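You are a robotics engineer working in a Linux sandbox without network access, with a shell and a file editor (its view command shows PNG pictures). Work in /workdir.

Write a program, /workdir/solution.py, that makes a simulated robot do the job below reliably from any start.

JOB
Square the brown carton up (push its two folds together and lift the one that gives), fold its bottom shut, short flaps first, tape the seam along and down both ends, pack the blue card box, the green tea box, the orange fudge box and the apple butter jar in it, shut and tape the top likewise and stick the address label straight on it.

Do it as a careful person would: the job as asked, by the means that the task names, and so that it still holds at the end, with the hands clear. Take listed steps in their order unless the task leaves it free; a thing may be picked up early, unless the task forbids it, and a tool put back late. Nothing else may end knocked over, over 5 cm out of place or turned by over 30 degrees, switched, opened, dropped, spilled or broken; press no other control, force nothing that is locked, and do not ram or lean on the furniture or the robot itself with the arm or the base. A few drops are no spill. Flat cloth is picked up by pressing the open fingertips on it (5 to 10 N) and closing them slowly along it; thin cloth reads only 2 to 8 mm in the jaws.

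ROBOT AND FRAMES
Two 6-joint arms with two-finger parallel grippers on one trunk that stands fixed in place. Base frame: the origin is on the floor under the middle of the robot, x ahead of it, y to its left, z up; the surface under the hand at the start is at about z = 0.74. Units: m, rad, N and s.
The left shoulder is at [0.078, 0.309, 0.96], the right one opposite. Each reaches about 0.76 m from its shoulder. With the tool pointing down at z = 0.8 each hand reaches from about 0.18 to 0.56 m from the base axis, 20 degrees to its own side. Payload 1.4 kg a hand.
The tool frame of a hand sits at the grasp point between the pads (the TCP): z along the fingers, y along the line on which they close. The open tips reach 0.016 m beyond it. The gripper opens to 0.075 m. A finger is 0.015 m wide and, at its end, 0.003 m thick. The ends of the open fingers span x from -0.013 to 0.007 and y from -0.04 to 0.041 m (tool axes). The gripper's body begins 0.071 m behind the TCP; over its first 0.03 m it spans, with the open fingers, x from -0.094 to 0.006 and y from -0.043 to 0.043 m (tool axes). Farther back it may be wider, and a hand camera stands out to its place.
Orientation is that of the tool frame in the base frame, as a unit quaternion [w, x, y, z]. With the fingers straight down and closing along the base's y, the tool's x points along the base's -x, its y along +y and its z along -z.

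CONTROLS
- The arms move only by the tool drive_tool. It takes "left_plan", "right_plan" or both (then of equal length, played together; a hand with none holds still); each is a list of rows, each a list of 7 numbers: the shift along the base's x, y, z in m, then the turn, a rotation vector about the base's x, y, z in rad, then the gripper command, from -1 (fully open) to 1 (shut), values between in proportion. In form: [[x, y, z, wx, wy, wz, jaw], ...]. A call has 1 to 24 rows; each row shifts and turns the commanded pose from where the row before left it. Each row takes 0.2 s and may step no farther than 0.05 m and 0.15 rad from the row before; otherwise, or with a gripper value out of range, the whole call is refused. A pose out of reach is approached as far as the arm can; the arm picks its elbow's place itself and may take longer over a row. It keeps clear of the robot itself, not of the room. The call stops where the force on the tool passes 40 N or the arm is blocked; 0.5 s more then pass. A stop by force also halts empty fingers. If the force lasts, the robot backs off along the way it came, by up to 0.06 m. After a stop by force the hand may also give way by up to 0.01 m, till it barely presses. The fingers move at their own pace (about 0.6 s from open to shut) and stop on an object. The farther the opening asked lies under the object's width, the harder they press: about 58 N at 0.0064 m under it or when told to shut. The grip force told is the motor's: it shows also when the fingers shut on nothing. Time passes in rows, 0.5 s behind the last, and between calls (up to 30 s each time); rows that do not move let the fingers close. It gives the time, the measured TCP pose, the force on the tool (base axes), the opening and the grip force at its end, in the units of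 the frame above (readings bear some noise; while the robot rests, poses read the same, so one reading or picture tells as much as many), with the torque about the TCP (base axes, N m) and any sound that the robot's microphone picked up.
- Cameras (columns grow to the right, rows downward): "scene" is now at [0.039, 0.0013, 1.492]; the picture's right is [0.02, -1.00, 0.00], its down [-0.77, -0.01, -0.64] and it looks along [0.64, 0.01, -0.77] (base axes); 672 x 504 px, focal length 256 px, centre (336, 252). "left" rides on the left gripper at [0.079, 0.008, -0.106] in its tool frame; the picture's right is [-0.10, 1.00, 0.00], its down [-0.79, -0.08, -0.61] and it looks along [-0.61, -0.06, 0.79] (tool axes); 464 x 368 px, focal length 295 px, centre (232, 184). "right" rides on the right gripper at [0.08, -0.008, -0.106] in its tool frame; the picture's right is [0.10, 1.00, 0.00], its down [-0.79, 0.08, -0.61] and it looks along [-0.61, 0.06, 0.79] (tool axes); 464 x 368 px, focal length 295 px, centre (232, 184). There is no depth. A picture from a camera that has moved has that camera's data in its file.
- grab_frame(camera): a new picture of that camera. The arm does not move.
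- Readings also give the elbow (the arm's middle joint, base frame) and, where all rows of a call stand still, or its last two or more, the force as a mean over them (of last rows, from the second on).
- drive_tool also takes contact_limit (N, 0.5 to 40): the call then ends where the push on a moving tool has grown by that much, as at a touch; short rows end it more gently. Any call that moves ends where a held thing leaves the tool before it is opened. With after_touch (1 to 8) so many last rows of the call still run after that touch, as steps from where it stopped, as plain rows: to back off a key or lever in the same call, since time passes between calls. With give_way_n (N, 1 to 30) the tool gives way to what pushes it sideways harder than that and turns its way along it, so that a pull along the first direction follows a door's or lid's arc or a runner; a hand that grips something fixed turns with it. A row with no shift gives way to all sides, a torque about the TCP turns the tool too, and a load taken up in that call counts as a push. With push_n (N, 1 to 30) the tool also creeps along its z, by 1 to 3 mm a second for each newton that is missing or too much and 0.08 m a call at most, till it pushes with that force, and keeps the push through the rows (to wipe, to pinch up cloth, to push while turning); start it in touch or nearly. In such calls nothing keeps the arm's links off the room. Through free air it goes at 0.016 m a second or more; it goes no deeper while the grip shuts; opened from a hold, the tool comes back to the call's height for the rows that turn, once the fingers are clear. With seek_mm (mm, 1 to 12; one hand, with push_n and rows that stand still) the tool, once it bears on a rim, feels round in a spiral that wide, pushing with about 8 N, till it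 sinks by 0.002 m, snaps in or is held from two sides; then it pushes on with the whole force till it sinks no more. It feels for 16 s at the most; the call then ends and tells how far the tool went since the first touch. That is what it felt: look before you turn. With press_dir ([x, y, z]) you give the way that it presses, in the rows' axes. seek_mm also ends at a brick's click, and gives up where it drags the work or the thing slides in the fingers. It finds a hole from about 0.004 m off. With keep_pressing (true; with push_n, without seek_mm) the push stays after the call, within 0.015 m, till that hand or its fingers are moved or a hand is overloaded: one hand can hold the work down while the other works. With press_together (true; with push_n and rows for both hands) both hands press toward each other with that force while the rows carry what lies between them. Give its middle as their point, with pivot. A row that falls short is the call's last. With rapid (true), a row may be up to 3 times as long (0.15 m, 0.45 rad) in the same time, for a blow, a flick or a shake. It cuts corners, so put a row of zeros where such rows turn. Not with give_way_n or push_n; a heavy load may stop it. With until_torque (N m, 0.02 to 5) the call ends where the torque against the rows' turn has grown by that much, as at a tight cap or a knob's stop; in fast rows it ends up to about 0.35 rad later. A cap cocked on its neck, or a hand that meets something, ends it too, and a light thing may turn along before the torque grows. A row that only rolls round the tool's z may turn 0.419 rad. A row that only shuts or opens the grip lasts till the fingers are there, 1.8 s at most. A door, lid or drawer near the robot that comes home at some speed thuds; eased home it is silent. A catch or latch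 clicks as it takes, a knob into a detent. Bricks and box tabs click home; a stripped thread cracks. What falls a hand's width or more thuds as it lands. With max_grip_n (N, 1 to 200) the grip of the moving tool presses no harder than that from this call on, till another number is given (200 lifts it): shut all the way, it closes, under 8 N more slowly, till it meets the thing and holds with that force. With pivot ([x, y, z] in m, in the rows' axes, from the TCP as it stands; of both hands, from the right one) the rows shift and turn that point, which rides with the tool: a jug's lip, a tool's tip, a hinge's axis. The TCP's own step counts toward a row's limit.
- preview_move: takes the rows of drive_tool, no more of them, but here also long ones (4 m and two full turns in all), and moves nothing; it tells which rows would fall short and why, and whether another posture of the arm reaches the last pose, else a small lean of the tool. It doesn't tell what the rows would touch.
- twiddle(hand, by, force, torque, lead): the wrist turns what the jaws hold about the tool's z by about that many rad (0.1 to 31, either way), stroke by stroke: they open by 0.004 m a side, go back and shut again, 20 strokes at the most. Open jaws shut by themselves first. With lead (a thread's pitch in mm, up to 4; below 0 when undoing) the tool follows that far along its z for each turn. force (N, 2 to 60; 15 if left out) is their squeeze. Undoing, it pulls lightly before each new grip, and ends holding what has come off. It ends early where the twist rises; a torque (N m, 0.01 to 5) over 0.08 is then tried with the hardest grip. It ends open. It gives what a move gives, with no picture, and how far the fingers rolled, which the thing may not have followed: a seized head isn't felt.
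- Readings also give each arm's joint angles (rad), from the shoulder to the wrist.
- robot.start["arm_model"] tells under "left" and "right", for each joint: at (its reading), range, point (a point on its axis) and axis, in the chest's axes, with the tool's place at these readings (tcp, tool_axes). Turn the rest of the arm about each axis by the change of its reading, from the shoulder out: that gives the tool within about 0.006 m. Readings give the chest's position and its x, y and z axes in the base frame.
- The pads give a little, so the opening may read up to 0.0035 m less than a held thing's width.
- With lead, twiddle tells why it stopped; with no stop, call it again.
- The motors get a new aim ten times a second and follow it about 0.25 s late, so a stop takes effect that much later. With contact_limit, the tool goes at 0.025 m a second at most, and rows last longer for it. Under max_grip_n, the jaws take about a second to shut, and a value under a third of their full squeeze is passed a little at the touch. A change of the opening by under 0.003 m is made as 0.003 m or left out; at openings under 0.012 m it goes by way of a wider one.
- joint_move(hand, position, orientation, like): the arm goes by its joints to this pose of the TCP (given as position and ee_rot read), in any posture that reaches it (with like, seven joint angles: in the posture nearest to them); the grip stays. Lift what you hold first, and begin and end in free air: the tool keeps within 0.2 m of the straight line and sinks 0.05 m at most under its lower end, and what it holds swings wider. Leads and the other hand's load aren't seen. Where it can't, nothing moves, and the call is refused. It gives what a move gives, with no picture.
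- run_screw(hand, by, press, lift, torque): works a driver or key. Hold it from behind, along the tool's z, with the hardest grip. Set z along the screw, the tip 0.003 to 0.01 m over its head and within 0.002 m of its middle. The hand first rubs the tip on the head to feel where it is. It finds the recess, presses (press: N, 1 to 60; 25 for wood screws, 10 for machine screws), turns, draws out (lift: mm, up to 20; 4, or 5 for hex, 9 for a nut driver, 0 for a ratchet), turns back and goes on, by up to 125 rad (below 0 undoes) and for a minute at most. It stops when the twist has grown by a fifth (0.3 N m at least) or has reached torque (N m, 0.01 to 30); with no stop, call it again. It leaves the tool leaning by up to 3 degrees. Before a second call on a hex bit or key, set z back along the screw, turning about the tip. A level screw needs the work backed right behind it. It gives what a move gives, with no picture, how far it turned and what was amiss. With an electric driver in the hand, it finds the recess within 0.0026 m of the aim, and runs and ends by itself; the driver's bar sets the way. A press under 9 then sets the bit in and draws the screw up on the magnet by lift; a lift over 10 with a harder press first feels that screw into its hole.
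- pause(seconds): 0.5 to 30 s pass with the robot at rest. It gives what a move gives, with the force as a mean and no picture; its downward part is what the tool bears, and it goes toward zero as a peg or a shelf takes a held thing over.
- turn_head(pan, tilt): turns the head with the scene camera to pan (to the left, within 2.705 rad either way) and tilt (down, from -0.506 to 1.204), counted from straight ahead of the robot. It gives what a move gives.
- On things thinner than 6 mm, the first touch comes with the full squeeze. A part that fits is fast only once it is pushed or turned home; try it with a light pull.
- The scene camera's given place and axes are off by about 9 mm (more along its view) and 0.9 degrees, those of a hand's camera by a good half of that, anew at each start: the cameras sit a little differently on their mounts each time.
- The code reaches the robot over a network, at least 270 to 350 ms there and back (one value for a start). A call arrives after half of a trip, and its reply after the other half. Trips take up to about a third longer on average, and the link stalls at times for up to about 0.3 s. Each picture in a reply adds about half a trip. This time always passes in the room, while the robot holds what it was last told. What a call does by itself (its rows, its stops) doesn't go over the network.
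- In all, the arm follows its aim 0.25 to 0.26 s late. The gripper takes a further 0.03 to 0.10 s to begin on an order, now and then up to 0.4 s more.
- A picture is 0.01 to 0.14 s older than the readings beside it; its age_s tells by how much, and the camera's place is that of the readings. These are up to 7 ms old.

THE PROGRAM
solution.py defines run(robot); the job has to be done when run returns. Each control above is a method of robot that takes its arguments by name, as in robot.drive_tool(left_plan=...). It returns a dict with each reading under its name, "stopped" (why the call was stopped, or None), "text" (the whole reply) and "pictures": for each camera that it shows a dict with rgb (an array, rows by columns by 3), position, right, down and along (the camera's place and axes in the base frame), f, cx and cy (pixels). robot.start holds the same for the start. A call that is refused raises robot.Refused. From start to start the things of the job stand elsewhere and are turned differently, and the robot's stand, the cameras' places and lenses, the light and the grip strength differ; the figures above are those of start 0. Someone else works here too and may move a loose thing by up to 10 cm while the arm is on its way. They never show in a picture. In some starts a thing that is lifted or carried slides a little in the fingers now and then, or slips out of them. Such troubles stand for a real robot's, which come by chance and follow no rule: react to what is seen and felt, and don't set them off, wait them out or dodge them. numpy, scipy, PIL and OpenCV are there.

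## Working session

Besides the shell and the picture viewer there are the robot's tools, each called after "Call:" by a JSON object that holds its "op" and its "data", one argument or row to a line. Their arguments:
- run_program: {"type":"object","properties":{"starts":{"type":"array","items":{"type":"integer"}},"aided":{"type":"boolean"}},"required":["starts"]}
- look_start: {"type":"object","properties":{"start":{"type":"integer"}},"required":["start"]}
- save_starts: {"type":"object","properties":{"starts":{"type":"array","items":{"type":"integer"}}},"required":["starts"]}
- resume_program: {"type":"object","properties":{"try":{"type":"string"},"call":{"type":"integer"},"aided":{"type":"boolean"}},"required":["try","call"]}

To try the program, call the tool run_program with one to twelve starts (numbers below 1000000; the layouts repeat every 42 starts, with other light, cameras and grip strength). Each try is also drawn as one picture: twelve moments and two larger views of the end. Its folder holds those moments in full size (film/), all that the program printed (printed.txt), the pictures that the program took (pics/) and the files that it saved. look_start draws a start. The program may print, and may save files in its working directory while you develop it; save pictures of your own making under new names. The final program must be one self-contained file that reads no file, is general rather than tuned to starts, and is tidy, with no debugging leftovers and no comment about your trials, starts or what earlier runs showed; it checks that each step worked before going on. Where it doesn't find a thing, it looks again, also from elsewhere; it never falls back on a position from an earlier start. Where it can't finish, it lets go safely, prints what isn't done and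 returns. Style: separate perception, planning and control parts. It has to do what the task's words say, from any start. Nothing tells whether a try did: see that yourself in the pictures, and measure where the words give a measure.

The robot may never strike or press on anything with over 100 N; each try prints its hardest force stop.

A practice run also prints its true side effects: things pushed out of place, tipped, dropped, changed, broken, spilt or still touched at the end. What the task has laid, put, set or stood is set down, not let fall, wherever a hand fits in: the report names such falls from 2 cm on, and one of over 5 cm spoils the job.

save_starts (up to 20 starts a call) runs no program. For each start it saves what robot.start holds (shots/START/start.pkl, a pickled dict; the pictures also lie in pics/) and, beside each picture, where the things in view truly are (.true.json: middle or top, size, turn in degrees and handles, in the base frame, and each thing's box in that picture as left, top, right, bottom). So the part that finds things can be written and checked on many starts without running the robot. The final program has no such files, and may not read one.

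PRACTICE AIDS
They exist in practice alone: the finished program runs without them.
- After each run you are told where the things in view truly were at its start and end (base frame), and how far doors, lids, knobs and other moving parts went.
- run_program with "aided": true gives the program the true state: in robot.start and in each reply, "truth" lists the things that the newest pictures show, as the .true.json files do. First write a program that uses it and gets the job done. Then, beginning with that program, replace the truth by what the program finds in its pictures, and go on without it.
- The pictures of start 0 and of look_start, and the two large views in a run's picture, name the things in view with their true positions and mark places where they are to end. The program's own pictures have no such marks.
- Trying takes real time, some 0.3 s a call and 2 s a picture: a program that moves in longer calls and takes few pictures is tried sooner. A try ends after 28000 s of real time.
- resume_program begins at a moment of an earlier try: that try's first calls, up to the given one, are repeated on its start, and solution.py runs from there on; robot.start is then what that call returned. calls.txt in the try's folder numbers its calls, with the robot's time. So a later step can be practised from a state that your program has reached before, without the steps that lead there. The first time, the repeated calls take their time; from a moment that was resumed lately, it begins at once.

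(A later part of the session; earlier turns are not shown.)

```bash
cd /workdir && ls && wc -l src/*.py && ls runs | tail -20
```

```text
__pycache__
build.py
core.py
crop.py
cs.py
dv.py
e_cal.py
e_err.py
e_job.py
e_pack.py
e_prev.py
e_self.py
e_self2.py
e_survey.py
e_tmp.py
ed.py
gunoff.py
hm.py
lay.py
layouts.pkl
lib.py
m1.txt
mock.py
mont.py
near.py
old
p0.txt
p1.txt
pics
runs
s1.py
s2.py
s3.py
s4.py
sc.py
shots
solution.py
src
start0
t1.py
t_amb.py
t_arc.py
t_arm.py
t_arms.py
t_c.py
t_cal.py
t_cal2.py
t_cal3.py
t_cal4.py
t_cal5.py
t_cal6.py
t_cam.py
t_conf.py
t_conf2.py
t_cov.py
t_err.py
t_fit.py
t_held.py
t_lay.py
t_map.py
t_pair.py
t_per.py
t_places.py
t_pnp.py
t_self.py
t_stow.py
t_tape.py
t_tip.py
tmp_m.py
tp.py
tr.py
v
vis.py
why.py
   149 src/10_geometry.py
   138 src/20_robot.py
   263 src/30_things.py
   402 src/40_perception.py
   235 src/50_planning.py
   467 src/60_scripts.py
   134 src/65_places.py
   192 src/70_control.py
   100 src/75_eye.py
   509 src/80_job.py
    70 src/hook.py
  2659 total
088_start19
089_start19
090_start1
090_start2
090_start3
090_start4
091_start2
092_start3
093_start42
093_start43
093_start44
093_start46
093_start47
093_start49
093_start50
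093_start51
093_start53
093_start54
093_start56
093_start57
```

```bash
cd /workdir && cat src/80_job.py
```

```text
# ======================================================================================
# The job
# ======================================================================================

class Job:
    """The steps of the job. Each looks, acts and checks, and can be begun again after a setback."""

    TRIES = 3
    GOODS_GRIP, LABEL_GRIP = 12, 20

    def __init__(self, robot):
        self.driver = Driver(robot)
        self.eye = Eye(self.driver)
        self.scene = self.places = self.gun_home = None
        self.holding = False                    # whether the left hand holds the flaps down
        self.carried = {}                       # for a hand: what it carries, and the paths to put that back

    def steps(self):
        return {'find the things': self.survey,
                'make room': self.make_room,
                'square the carton': self.square,
                'stand it bottom up': lambda: self.stand(self.places.upturned),
                'fold the bottom shut': lambda: self.fold(self.places.upturned),
                'tape the bottom': self.tape,
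                'lay it on its side': self.tumble,
                'stand it upright': lambda: self.stand(self.places.upright),
                **{f'pack the {name}': lambda name=name: self.pack(name) for name in STOWAGE},
                'fold the top shut': lambda: self.fold(self.places.upright),
                'tape the top': self.tape,
                'stick the label on': self.label,
                'put the tape gun back': self.return_gun}

    def run(self):
        names = list(self.steps())
        for name, step in self.steps().items():
            if not self.attempt(name, step):
                print('Not done: ' + '; '.join(names[names.index(name):]) + '.')
                return
        self.park()
        print('The carton is packed, taped and labelled.')

    def attempt(self, name, step):
        for _ in range(self.TRIES):
            try:
                step()
                return True
            except Setback as setback:
                print(f'Trying to {name}: {setback}.')
                self.recover()
        return False

    def recover(self):
        """Put down what the hands hold, let go and get clear."""
        if self.holding:
            self.holding, self.scene.carton = False, replace(self.scene.carton, **SPRUNG)
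        for action in (self.let_go, self.back_off, self.put_down, self.park):
            for arm in ARMS:
                try:
                    action(arm)
                except Setback as setback:
                    print(f'Getting the {arm.name} hand clear: {setback}.')

    def let_go(self, arm):
        """Stop pushing, and open jaws that pinch something which is not being carried."""
        driver = self.driver
        driver.relax(arm)
        if driver.gap(arm) < 0.01:
            self.carried.pop(arm, None)
            driver.unload(arm)
        if arm not in self.carried and driver.key[arm].gaps[0] == 0 and driver.gap(arm) > 0.001:
            driver.grip(arm, min(driver.gap(arm) + 0.03, OPEN))

    def back_off(self, arm):
        driver = self.driver
        if not driver.is_parked(arm):
            driver.follow(plan_retreat(driver.here(arm), self.room().beside(driver.here(other(arm)))), step=0.015)

    def room(self, *without):
        carried = [thing for thing, _, _ in self.carried.values()]
        return self.scene.room(*without, *carried) if self.scene else UNKNOWN_ROOM

    def park(self, *arms):
        for arm in arms or (RIGHT, LEFT):
            if not self.driver.is_parked(arm):
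                self.go(posture(arm, Arm.PARKED))

    def go(self, *paths):
        for path in paths:
            self.driver.travel(path, self.room())

    def look(self, *shapes, **free):
        """Find the carton with the arms out of the way."""
        self.park()
        return self.eye.carton(shapes or [self.scene.carton], **free)

    def survey(self):
        self.park()
        self.eye.calibrate()
        self.scene = self.eye.survey()
        self.places, self.gun_home = choose_places(self.scene), self.scene.gun

    # ---- Carrying ----

    def pick_up(self, thing, take, lift, width, force):
        """Take a thing that reads so wide in the jaws and lift it."""
        driver, arm = self.driver, take.arm
        self.go(take)
        self.eye.confirm(thing, arm if isinstance(thing, Good) else None)
        driver.follow(take, step=0.012, every=4, steer=[arm], guard=0.02)
        driver.settle(arm)
        self.carried[arm] = thing, lift[:1] + replace(take[-1:], gaps=0, held=lift.held), take[::-1]
        if abs(driver.grip(arm, 0, force) - width) > 0.008:
            raise Setback(f'the {thing.name} is not in the jaws')
        driver.relax(arm)
        if isinstance(thing, Gun):
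            driver.load[arm] = Gun.WEIGHT, driver.pose(arm).local(thing.frame.place(Gun.CENTRE))
        driver.follow(lift)
        if abs(driver.gap(arm) - width) > 0.008:
            raise Setback(f'the {thing.name} has slipped')

    def put_down(self, arm, *paths):
        """Set down what a hand carries, at the end of the given way or else where it was taken."""
        driver = self.driver
        if arm not in self.carried:
            return
        lower, leave = paths or self.carried[arm][1:]
        if length(driver.where(arm, NIL) - lower.tcp()[0]) > 0.03:
            self.go(lower)
        driver.follow(lower.shifted(0.004 * UP), step=0.012, every=4, steer=[arm], guard=0.03)
        driver.follow(replace(lower[-1:], pushes=downward(4)), step=0.004)
        driver.unload(arm)
        driver.relax(arm)
        del self.carried[arm]
        driver.grip(arm, leave.gaps[0])
        driver.follow(leave[1:], step=0.015)

    def move(self, good, target, plan):
        take, lift, lower, leave = plan
        self.pick_up(good, take, lift, good.size[1], self.GOODS_GRIP)
        self.go(lower)
        self.put_down(take.arm, lower, leave)
        self.scene.goods[good.name] = target
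        self.park()
        self.scene.goods[good.name] = self.eye.thing(target)

    def slide_gun(self, target):
        driver, scene = self.driver, self.scene
        self.park()
        gun = scene.gun = self.eye.thing(scene.gun)
        if gun.is_near(target, 0.02, 6):
            return
        take, slide, leave = plan_gun_slide(gun, target, self.room(gun))
        self.go(take)
        self.eye.confirm(gun)
        driver.follow(take, step=0.012, every=4, steer=[RIGHT], guard=0.02)
        driver.settle(RIGHT)
        if abs(driver.grip(RIGHT, 0) - Gun.HANDLE) > 0.008:
            driver.grip(RIGHT, GUN_GAP)
            raise Setback('the tape gun is not in the jaws')
        driver.follow(slide, step=0.012, every=6, steer=[RIGHT])
        driver.relax(RIGHT)
        driver.grip(RIGHT, GUN_GAP)
        driver.follow(leave[1:])
        scene.gun = target
        self.park()
        gun = scene.gun = self.eye.thing(target)
        if not gun.is_near(target, 0.03, 12):
            raise Setback('the tape gun is not at its place')

    def return_gun(self):
        self.slide_gun(plan_gun_return(self.scene.gun, self.gun_home, self.room(self.scene.gun)))

    def clear(self, needed, *but):
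        """Move the goods that stand where space is needed."""
        goods = self.scene.goods
        for name in sorted(goods, key=lambda name: -goods[name].y):
            if goods[name] not in but and in_the_way(goods[name], needed):
                self.park()
                good = goods[name] = self.eye.thing(goods[name])
                self.move(good, *plan_clearing(good, self.scene, needed))

    def make_room(self):
        self.clear(self.places.needed)
        self.park_gun()

    def park_gun(self):
        driver, scene = self.driver, self.scene
        for _ in range(4):
            self.park()
            gun = scene.gun = self.eye.thing(scene.gun)
            try:
                target = plan_gun_parking(scene, self.places)[0]
            except Setback:
                behind, pull = plan_gun_pull(gun, self.room(gun))
                self.go(behind)
                self.eye.confirm(gun)
                driver.follow(behind, step=0.012, every=4, steer=[RIGHT], guard=0.02)
                driver.follow(pull, step=0.008)
            else:
                return None if target is gun else self.slide_gun(target)
        raise Setback('the tape gun is out of reach')

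    # ---- Erecting ----

    def drag(self, flat, target):
        """Slide the flat carton toward a place and tell where it has got to."""
        driver = self.driver
        paths = plan_drag(flat, target, self.room(flat)).paths
        self.go(*paths)
        self.eye.confirm(flat)
        driver.follow(*[path[:2] for path in paths], step=0.015, every=3, steer=ARMS)
        driver.follow(*[path[2:-2] for path in paths], step=0.008, every=3, press=ARMS)
        driver.follow(*[path[[-3] * 3] for path in paths], every=1, press=ARMS)
        driver.relax(*ARMS)
        driver.follow(*[path[-1:] for path in paths])
        return self.look(target, flat)

    def square(self):
        driver = self.driver
        flat = self.look(shear=4) if self.scene.carton.shear > 5 else self.look()
        for _ in range(2):
            if flat.shear < 10 and not flat.is_near(self.places.flat, 0.018, 5):
                flat = self.drag(flat, self.places.flat)
        land, nudge, pin, leave, meet, arc, back = plan_squaring(flat, self.room(flat))
        self.go(land, meet)
        self.eye.confirm(flat)
        driver.follow(land[:2], step=0.01, every=3, steer=[LEFT])
        driver.follow(land[2:], step=0.003)
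        table = (driver.where(LEFT)[2] - TABLE_Z + 0.001) * UP
        driver.follow(nudge[:1].shifted(table))
        driver.settle(LEFT, within=0.001)
        driver.follow(nudge[1:].shifted(table), step=0.004, every=1, steer=[LEFT])
        driver.follow(pin.shifted(table - driver.error(LEFT) * (1, 1, 0)), step=0.004)
        ahead = flat.frame.along(0.008, 0, 0)
        driver.follow(meet[:3].shifted(ahead), step=0.01, every=3, steer=[RIGHT])
        driver.follow(meet[3:].shifted(ahead), step=0.003)
        across = flat.frame.along(0, 1, 0)
        slid = 0.002 - driver.error(RIGHT) @ across
        if slid > 0.024:
            raise Setback('the carton slides away')
        felt = ahead + slid * across
        driver.follow(arc[:6].shifted(felt), step=0.008)
        driver.follow(arc[6:].shifted(felt), step=0.012)
        driver.pause(15)
        driver.follow(back.shifted(felt))
        driver.relax(LEFT)
        driver.follow(leave.shifted(table), step=0.01)
        self.scene.carton = replace(flat, shear=90)
        tube = self.look(*[replace(flat, shear=shear) for shear in (2, 45, 90)], shear=4)
        if not 83 < tube.shear < 98:
            raise Setback('the carton is not square')

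    def stand(self, target):
        driver, tube = self.driver, self.look()
        enter, hook, pinch, carry, land, leave = by_either_hand(
            lambda arm: plan_raising(arm, tube, target, self.room(tube)))
        arm = enter.arm
        self.go(enter)
        self.eye.confirm(tube)
        driver.follow(enter, step=0.012, every=3, steer=[arm], guard=0.015)
        driver.follow(hook, step=0.015)
        driver.follow(pinch)
        driver.grip(arm, 0)
        driver.follow(carry, step=0.015, every=6, steer=[arm])
        driver.follow(land, step=0.008, every=5, steer=[arm])
        driver.relax(arm)
        driver.grip(arm, OPEN)
        driver.follow(leave, step=0.015)
        self.scene.carton = replace(target, shear=tube.shear)
        if not self.look(self.scene.carton, tube, **({} if tube.tail_shut else dict(shear=2))).standing:
            raise Setback('the carton does not stand')

    def clamp(self, plan):
        """Take the carton by its ends through a plan's moves."""
        driver = self.driver
        clamps, moves, releases = (plan.paths[i::3] for i in range(3))
        self.go(*clamps)
        self.eye.confirm(self.scene.carton)
        driver.follow(*[path[:2] for path in clamps], step=0.015)
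        driver.settle(*ARMS)
        driver.follow(*[path[2:] for path in clamps], step=0.006)
        driver.follow(*moves, step=0.008)
        driver.follow(*releases, step=0.01)

    def tumble(self):
        carton, target = self.look(), self.places.lying
        self.clamp(plan_tumble(carton, target, self.room(carton)))
        self.scene.carton = target
        if self.look(target, carton).standing:
            raise Setback('the carton has not gone over')

    # ---- Sealing ----

    def steady(self, target):
        """Hold the open carton at its place with the right hand; tell the way to let go of it."""
        driver, carton = self.driver, self.look()
        target = replace(carton, x=target.x, y=target.y, yaw=target.yaw)
        take, slide, turn, leave = plan_steadying(carton, target, self.room(carton))
        self.go(take)
        self.eye.confirm(carton)
        driver.follow(take, step=0.012, every=3, steer=[RIGHT], guard=0.015)
        driver.settle(RIGHT)
        if not 0.001 < driver.grip(RIGHT, 0) < 0.007:
            raise Setback('the flap is not in the jaws')
        driver.follow(slide, step=0.01, every=6, steer=[RIGHT])
        driver.follow(turn, step=0.012, every=4, steer=[RIGHT])
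        self.eye.carton([steadied(target)])
        return leave

    def push_flap(self, path, **options):
        """Fold a flap while the other hand takes up the push."""
        held = self.driver.key[other(path.arm)]
        brace = replace(held, pushes=held.pushes - path.pushes * (1, 1, 0))
        self.driver.follow(path, brace, step=0.014, every=1, guard=0.025, **options)
        self.driver.key[held.arm] = held

    def fold(self, place):
        """Fold the short flaps, then the long ones; the left hand is left holding them down."""
        let_go = self.steady(place)
        driver, scene, carton = self.driver, self.scene, self.scene.carton
        room = self.room(carton)
        left_in, left_fold, left_hold, right_in, right_fold, bend, right_out = plan_short_flaps(
            carton, room, driver.here(RIGHT))
        self.go(left_in)
        driver.follow(left_in, step=0.015)
        driver.settle(LEFT, within=0.002)
        self.push_flap(left_fold, steer=ARMS)
        driver.follow(left_hold, step=0.004, guard=0.03)
        scene.carton = replace(carton, left=90)
        driver.relax(RIGHT)
        driver.follow(let_go, step=0.008)
        self.go(right_in)
        driver.follow(right_in, step=0.015)
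        driver.follow(right_fold, step=0.014, every=1, steer=[RIGHT], guard=0.025)
        driver.follow(bend, step=0.014, every=1, steer=[RIGHT])
        driver.settle(RIGHT, within=0.004, tries=3)
        driver.pause(8)
        driver.relax(RIGHT)
        driver.follow(right_out)
        self.park(RIGHT)
        carton = self.eye.carton([replace(carton, left=90, right=90)])
        near_in, near_fold, near_hold, near_out, far_in, far_fold, hold = plan_long_flaps(carton, room, driver.here(LEFT))
        self.go(near_in)
        self.eye.confirm(carton)
        driver.follow(near_in, step=0.015)
        self.push_flap(near_fold, steer=[RIGHT])
        driver.follow(near_hold, step=0.004)
        scene.carton = replace(scene.carton, near=90)
        driver.relax(LEFT)
        driver.follow(far_in, step=0.012, every=3, steer=[LEFT])
        self.push_flap(far_fold, steer=[LEFT])
        driver.follow(hold, step=0.004, every=2, press=[LEFT], guard=0.025)
        self.holding, scene.carton = True, replace(scene.carton, far=90)
        driver.relax(RIGHT)
        driver.follow(near_out)

    def hold_flaps(self):
        """Get the gun ready and press the folded flaps down again."""
        scene = self.scene
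        self.park()
        self.park_gun()
        carton = self.look(scene.carton, replace(scene.carton, **SHUT))
        hold, = plan_holding(carton, self.room(carton))
        self.go(hold)
        self.eye.confirm(carton)
        self.driver.follow(hold[:2], step=0.012)
        self.driver.settle(LEFT)
        self.driver.follow(hold[2:], step=0.004, every=3, steer=[LEFT], guard=0.03)
        self.holding, scene.carton = True, replace(carton, **SHUT)

    def tape(self):
        driver, scene = self.driver, self.scene
        if not self.holding:
            self.hold_flaps()
        self.park(RIGHT)
        view = self.eye.view()
        carton, gun = self.eye.carton([scene.carton], view), self.eye.thing(scene.gun, view)
        scene.gun = gun
        take, lift = plan_gun_lift(gun, self.room(gun))
        room = self.room(gun, carton)
        showing = plan_taping(carton, GUN_GRASP, room).paths[0]
        self.pick_up(gun, take, lift, Gun.HANDLE, 200)
        self.go(showing)
        self.roll_tape(plan_taping(carton, self.eye.gun_grasp(view), room))
        self.put_down(RIGHT)
        self.look()
        if not is_taped(self.eye.latest, scene.carton):
            raise Setback('the tape does not cover the seam')

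    def roll_tape(self, plan):
        """Lay one strip. The roller feels for the first wall and the top, since the gun is long and the wrist soft."""
        driver = self.driver
        approach, touch, wall, corner, first, second, over, down, leave, press = plan

        def roll(path, **options):
            driver.follow(path, step=0.007, every=2, **{'press' if path.pushes.any() else 'steer': [RIGHT]}, **options)
        driver.follow(approach, step=0.012, every=3, steer=[RIGHT])
        self.eye.confirm(self.scene.carton)
        driver.follow(touch, every=1, press=[RIGHT])
        felt = driver.felt(RIGHT)
        driver.heard.clear()
        roll(wall.shifted(felt))
        driver.relax(RIGHT)
        begun = 'rip' in driver.heard
        roll(corner.shifted(felt))
        roll(first.shifted(felt))
        self.holding = False
        driver.relax(LEFT)
        self.back_off(LEFT)
        self.go(press)
        driver.follow(press, step=0.008)
        roll(second.shifted(felt))
        felt = felt + driver.felt(RIGHT)
        roll(over.shifted(felt))
        whole = 'snap' not in driver.heard
        driver.heard.clear()
        roll(down.shifted(felt), until='snap')
        driver.relax(RIGHT)
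        driver.follow(leave, step=0.015)
        driver.relax(LEFT)
        driver.follow(press[:1])
        if not (begun and whole):
            raise Setback('the tape has not stuck all the way')

    # ---- Packing and labelling ----

    def peek(self, thing):
        """A view from close above a thing's place, by the right hand's camera."""
        self.go(*plan_peek(thing.frame.origin, self.room()))
        return self.eye.hand_view(RIGHT)

    def locate(self, good):
        """Where a good is on the table, or None if it is in the carton."""
        for look in (self.eye.view, lambda: self.peek(good)):
            with suppress(Setback):
                return self.eye.thing(good, look())
        if not is_packed(self.peek(self.scene.carton), good, self.scene.carton):
            raise Setback(f'the {good.name} is not to be seen')

    def fetch(self, good):
        """Bring a good to where the right hand can take it, and tell where it has got to."""
        try:
            passing = plan_passing(good, self.scene)
        except Setback:
            self.clear(STAGE, good)
            passing = plan_passing(good, self.scene)
        self.move(good, *passing)
        return self.scene.goods[good.name]

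    def pack(self, name):
        scene, carton = self.scene, self.look()
        good = scene.goods[name] = self.locate(scene.goods[name])
        if good:
            try:
                plan = plan_packing(good, carton, self.room(good, carton))
            except Setback:
                good = self.fetch(good)
                plan = plan_packing(good, carton, self.room(good, carton))
            take, lift, way_in, way_out = plan
            self.pick_up(good, take, lift, good.size[1], self.GOODS_GRIP)
            self.go(way_in)
            self.eye.confirm(carton)
            self.put_down(RIGHT, way_in, way_out)
            if not is_packed(self.eye.hand_view(RIGHT), good, carton):
                raise Setback(f'the {name} is not in the carton')
        del scene.goods[name]

    def lay_label(self, carton):
        driver, scene = self.driver, self.scene
        feeder = scene.feeder = self.eye.thing(scene.feeder)
        if not is_loaded(self.eye.latest, feeder):
            raise Setback('the label is not to be seen')
        take, draw, lay, leave, dab = plan_labelling(feeder, carton, self.room(feeder, carton))
        self.go(take)
        self.eye.confirm(feeder)
        driver.follow(take[:2])
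        driver.settle(LEFT)
        driver.follow(take[2:], step=0.008, every=2, steer=[LEFT], guard=0.015)
        driver.grip(LEFT, 0, self.LABEL_GRIP)
        driver.follow(draw, step=0.01)
        self.go(lay)
        self.eye.confirm(carton)
        if is_loaded(self.eye.latest, feeder):
            raise Setback('the label has stayed on the feeder')
        driver.follow(lay, step=0.008, every=2, steer=[LEFT])
        self.go(dab)
        driver.follow(dab[:4], step=0.008)
        driver.grip(LEFT, leave.gaps[0])
        driver.follow(leave, step=0.01)
        driver.follow(dab[4:], step=0.01)

    def label(self):
        carton = self.look()
        if not find_label(self.eye.latest, carton):
            self.lay_label(carton)
            carton = self.look()
        label = find_label(self.eye.latest, carton)
        if not label:
            raise Setback('the label is not on the carton')
        dabs, = plan_smoothing(label, carton, self.room(carton))
        self.go(dabs)
        self.eye.confirm(carton)
        self.driver.follow(dabs, step=0.012)
        if abs(label.yaw - carton.yaw) > 8:
            print('The label is not quite straight.')


def run(robot):
    Job(robot).run()
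```

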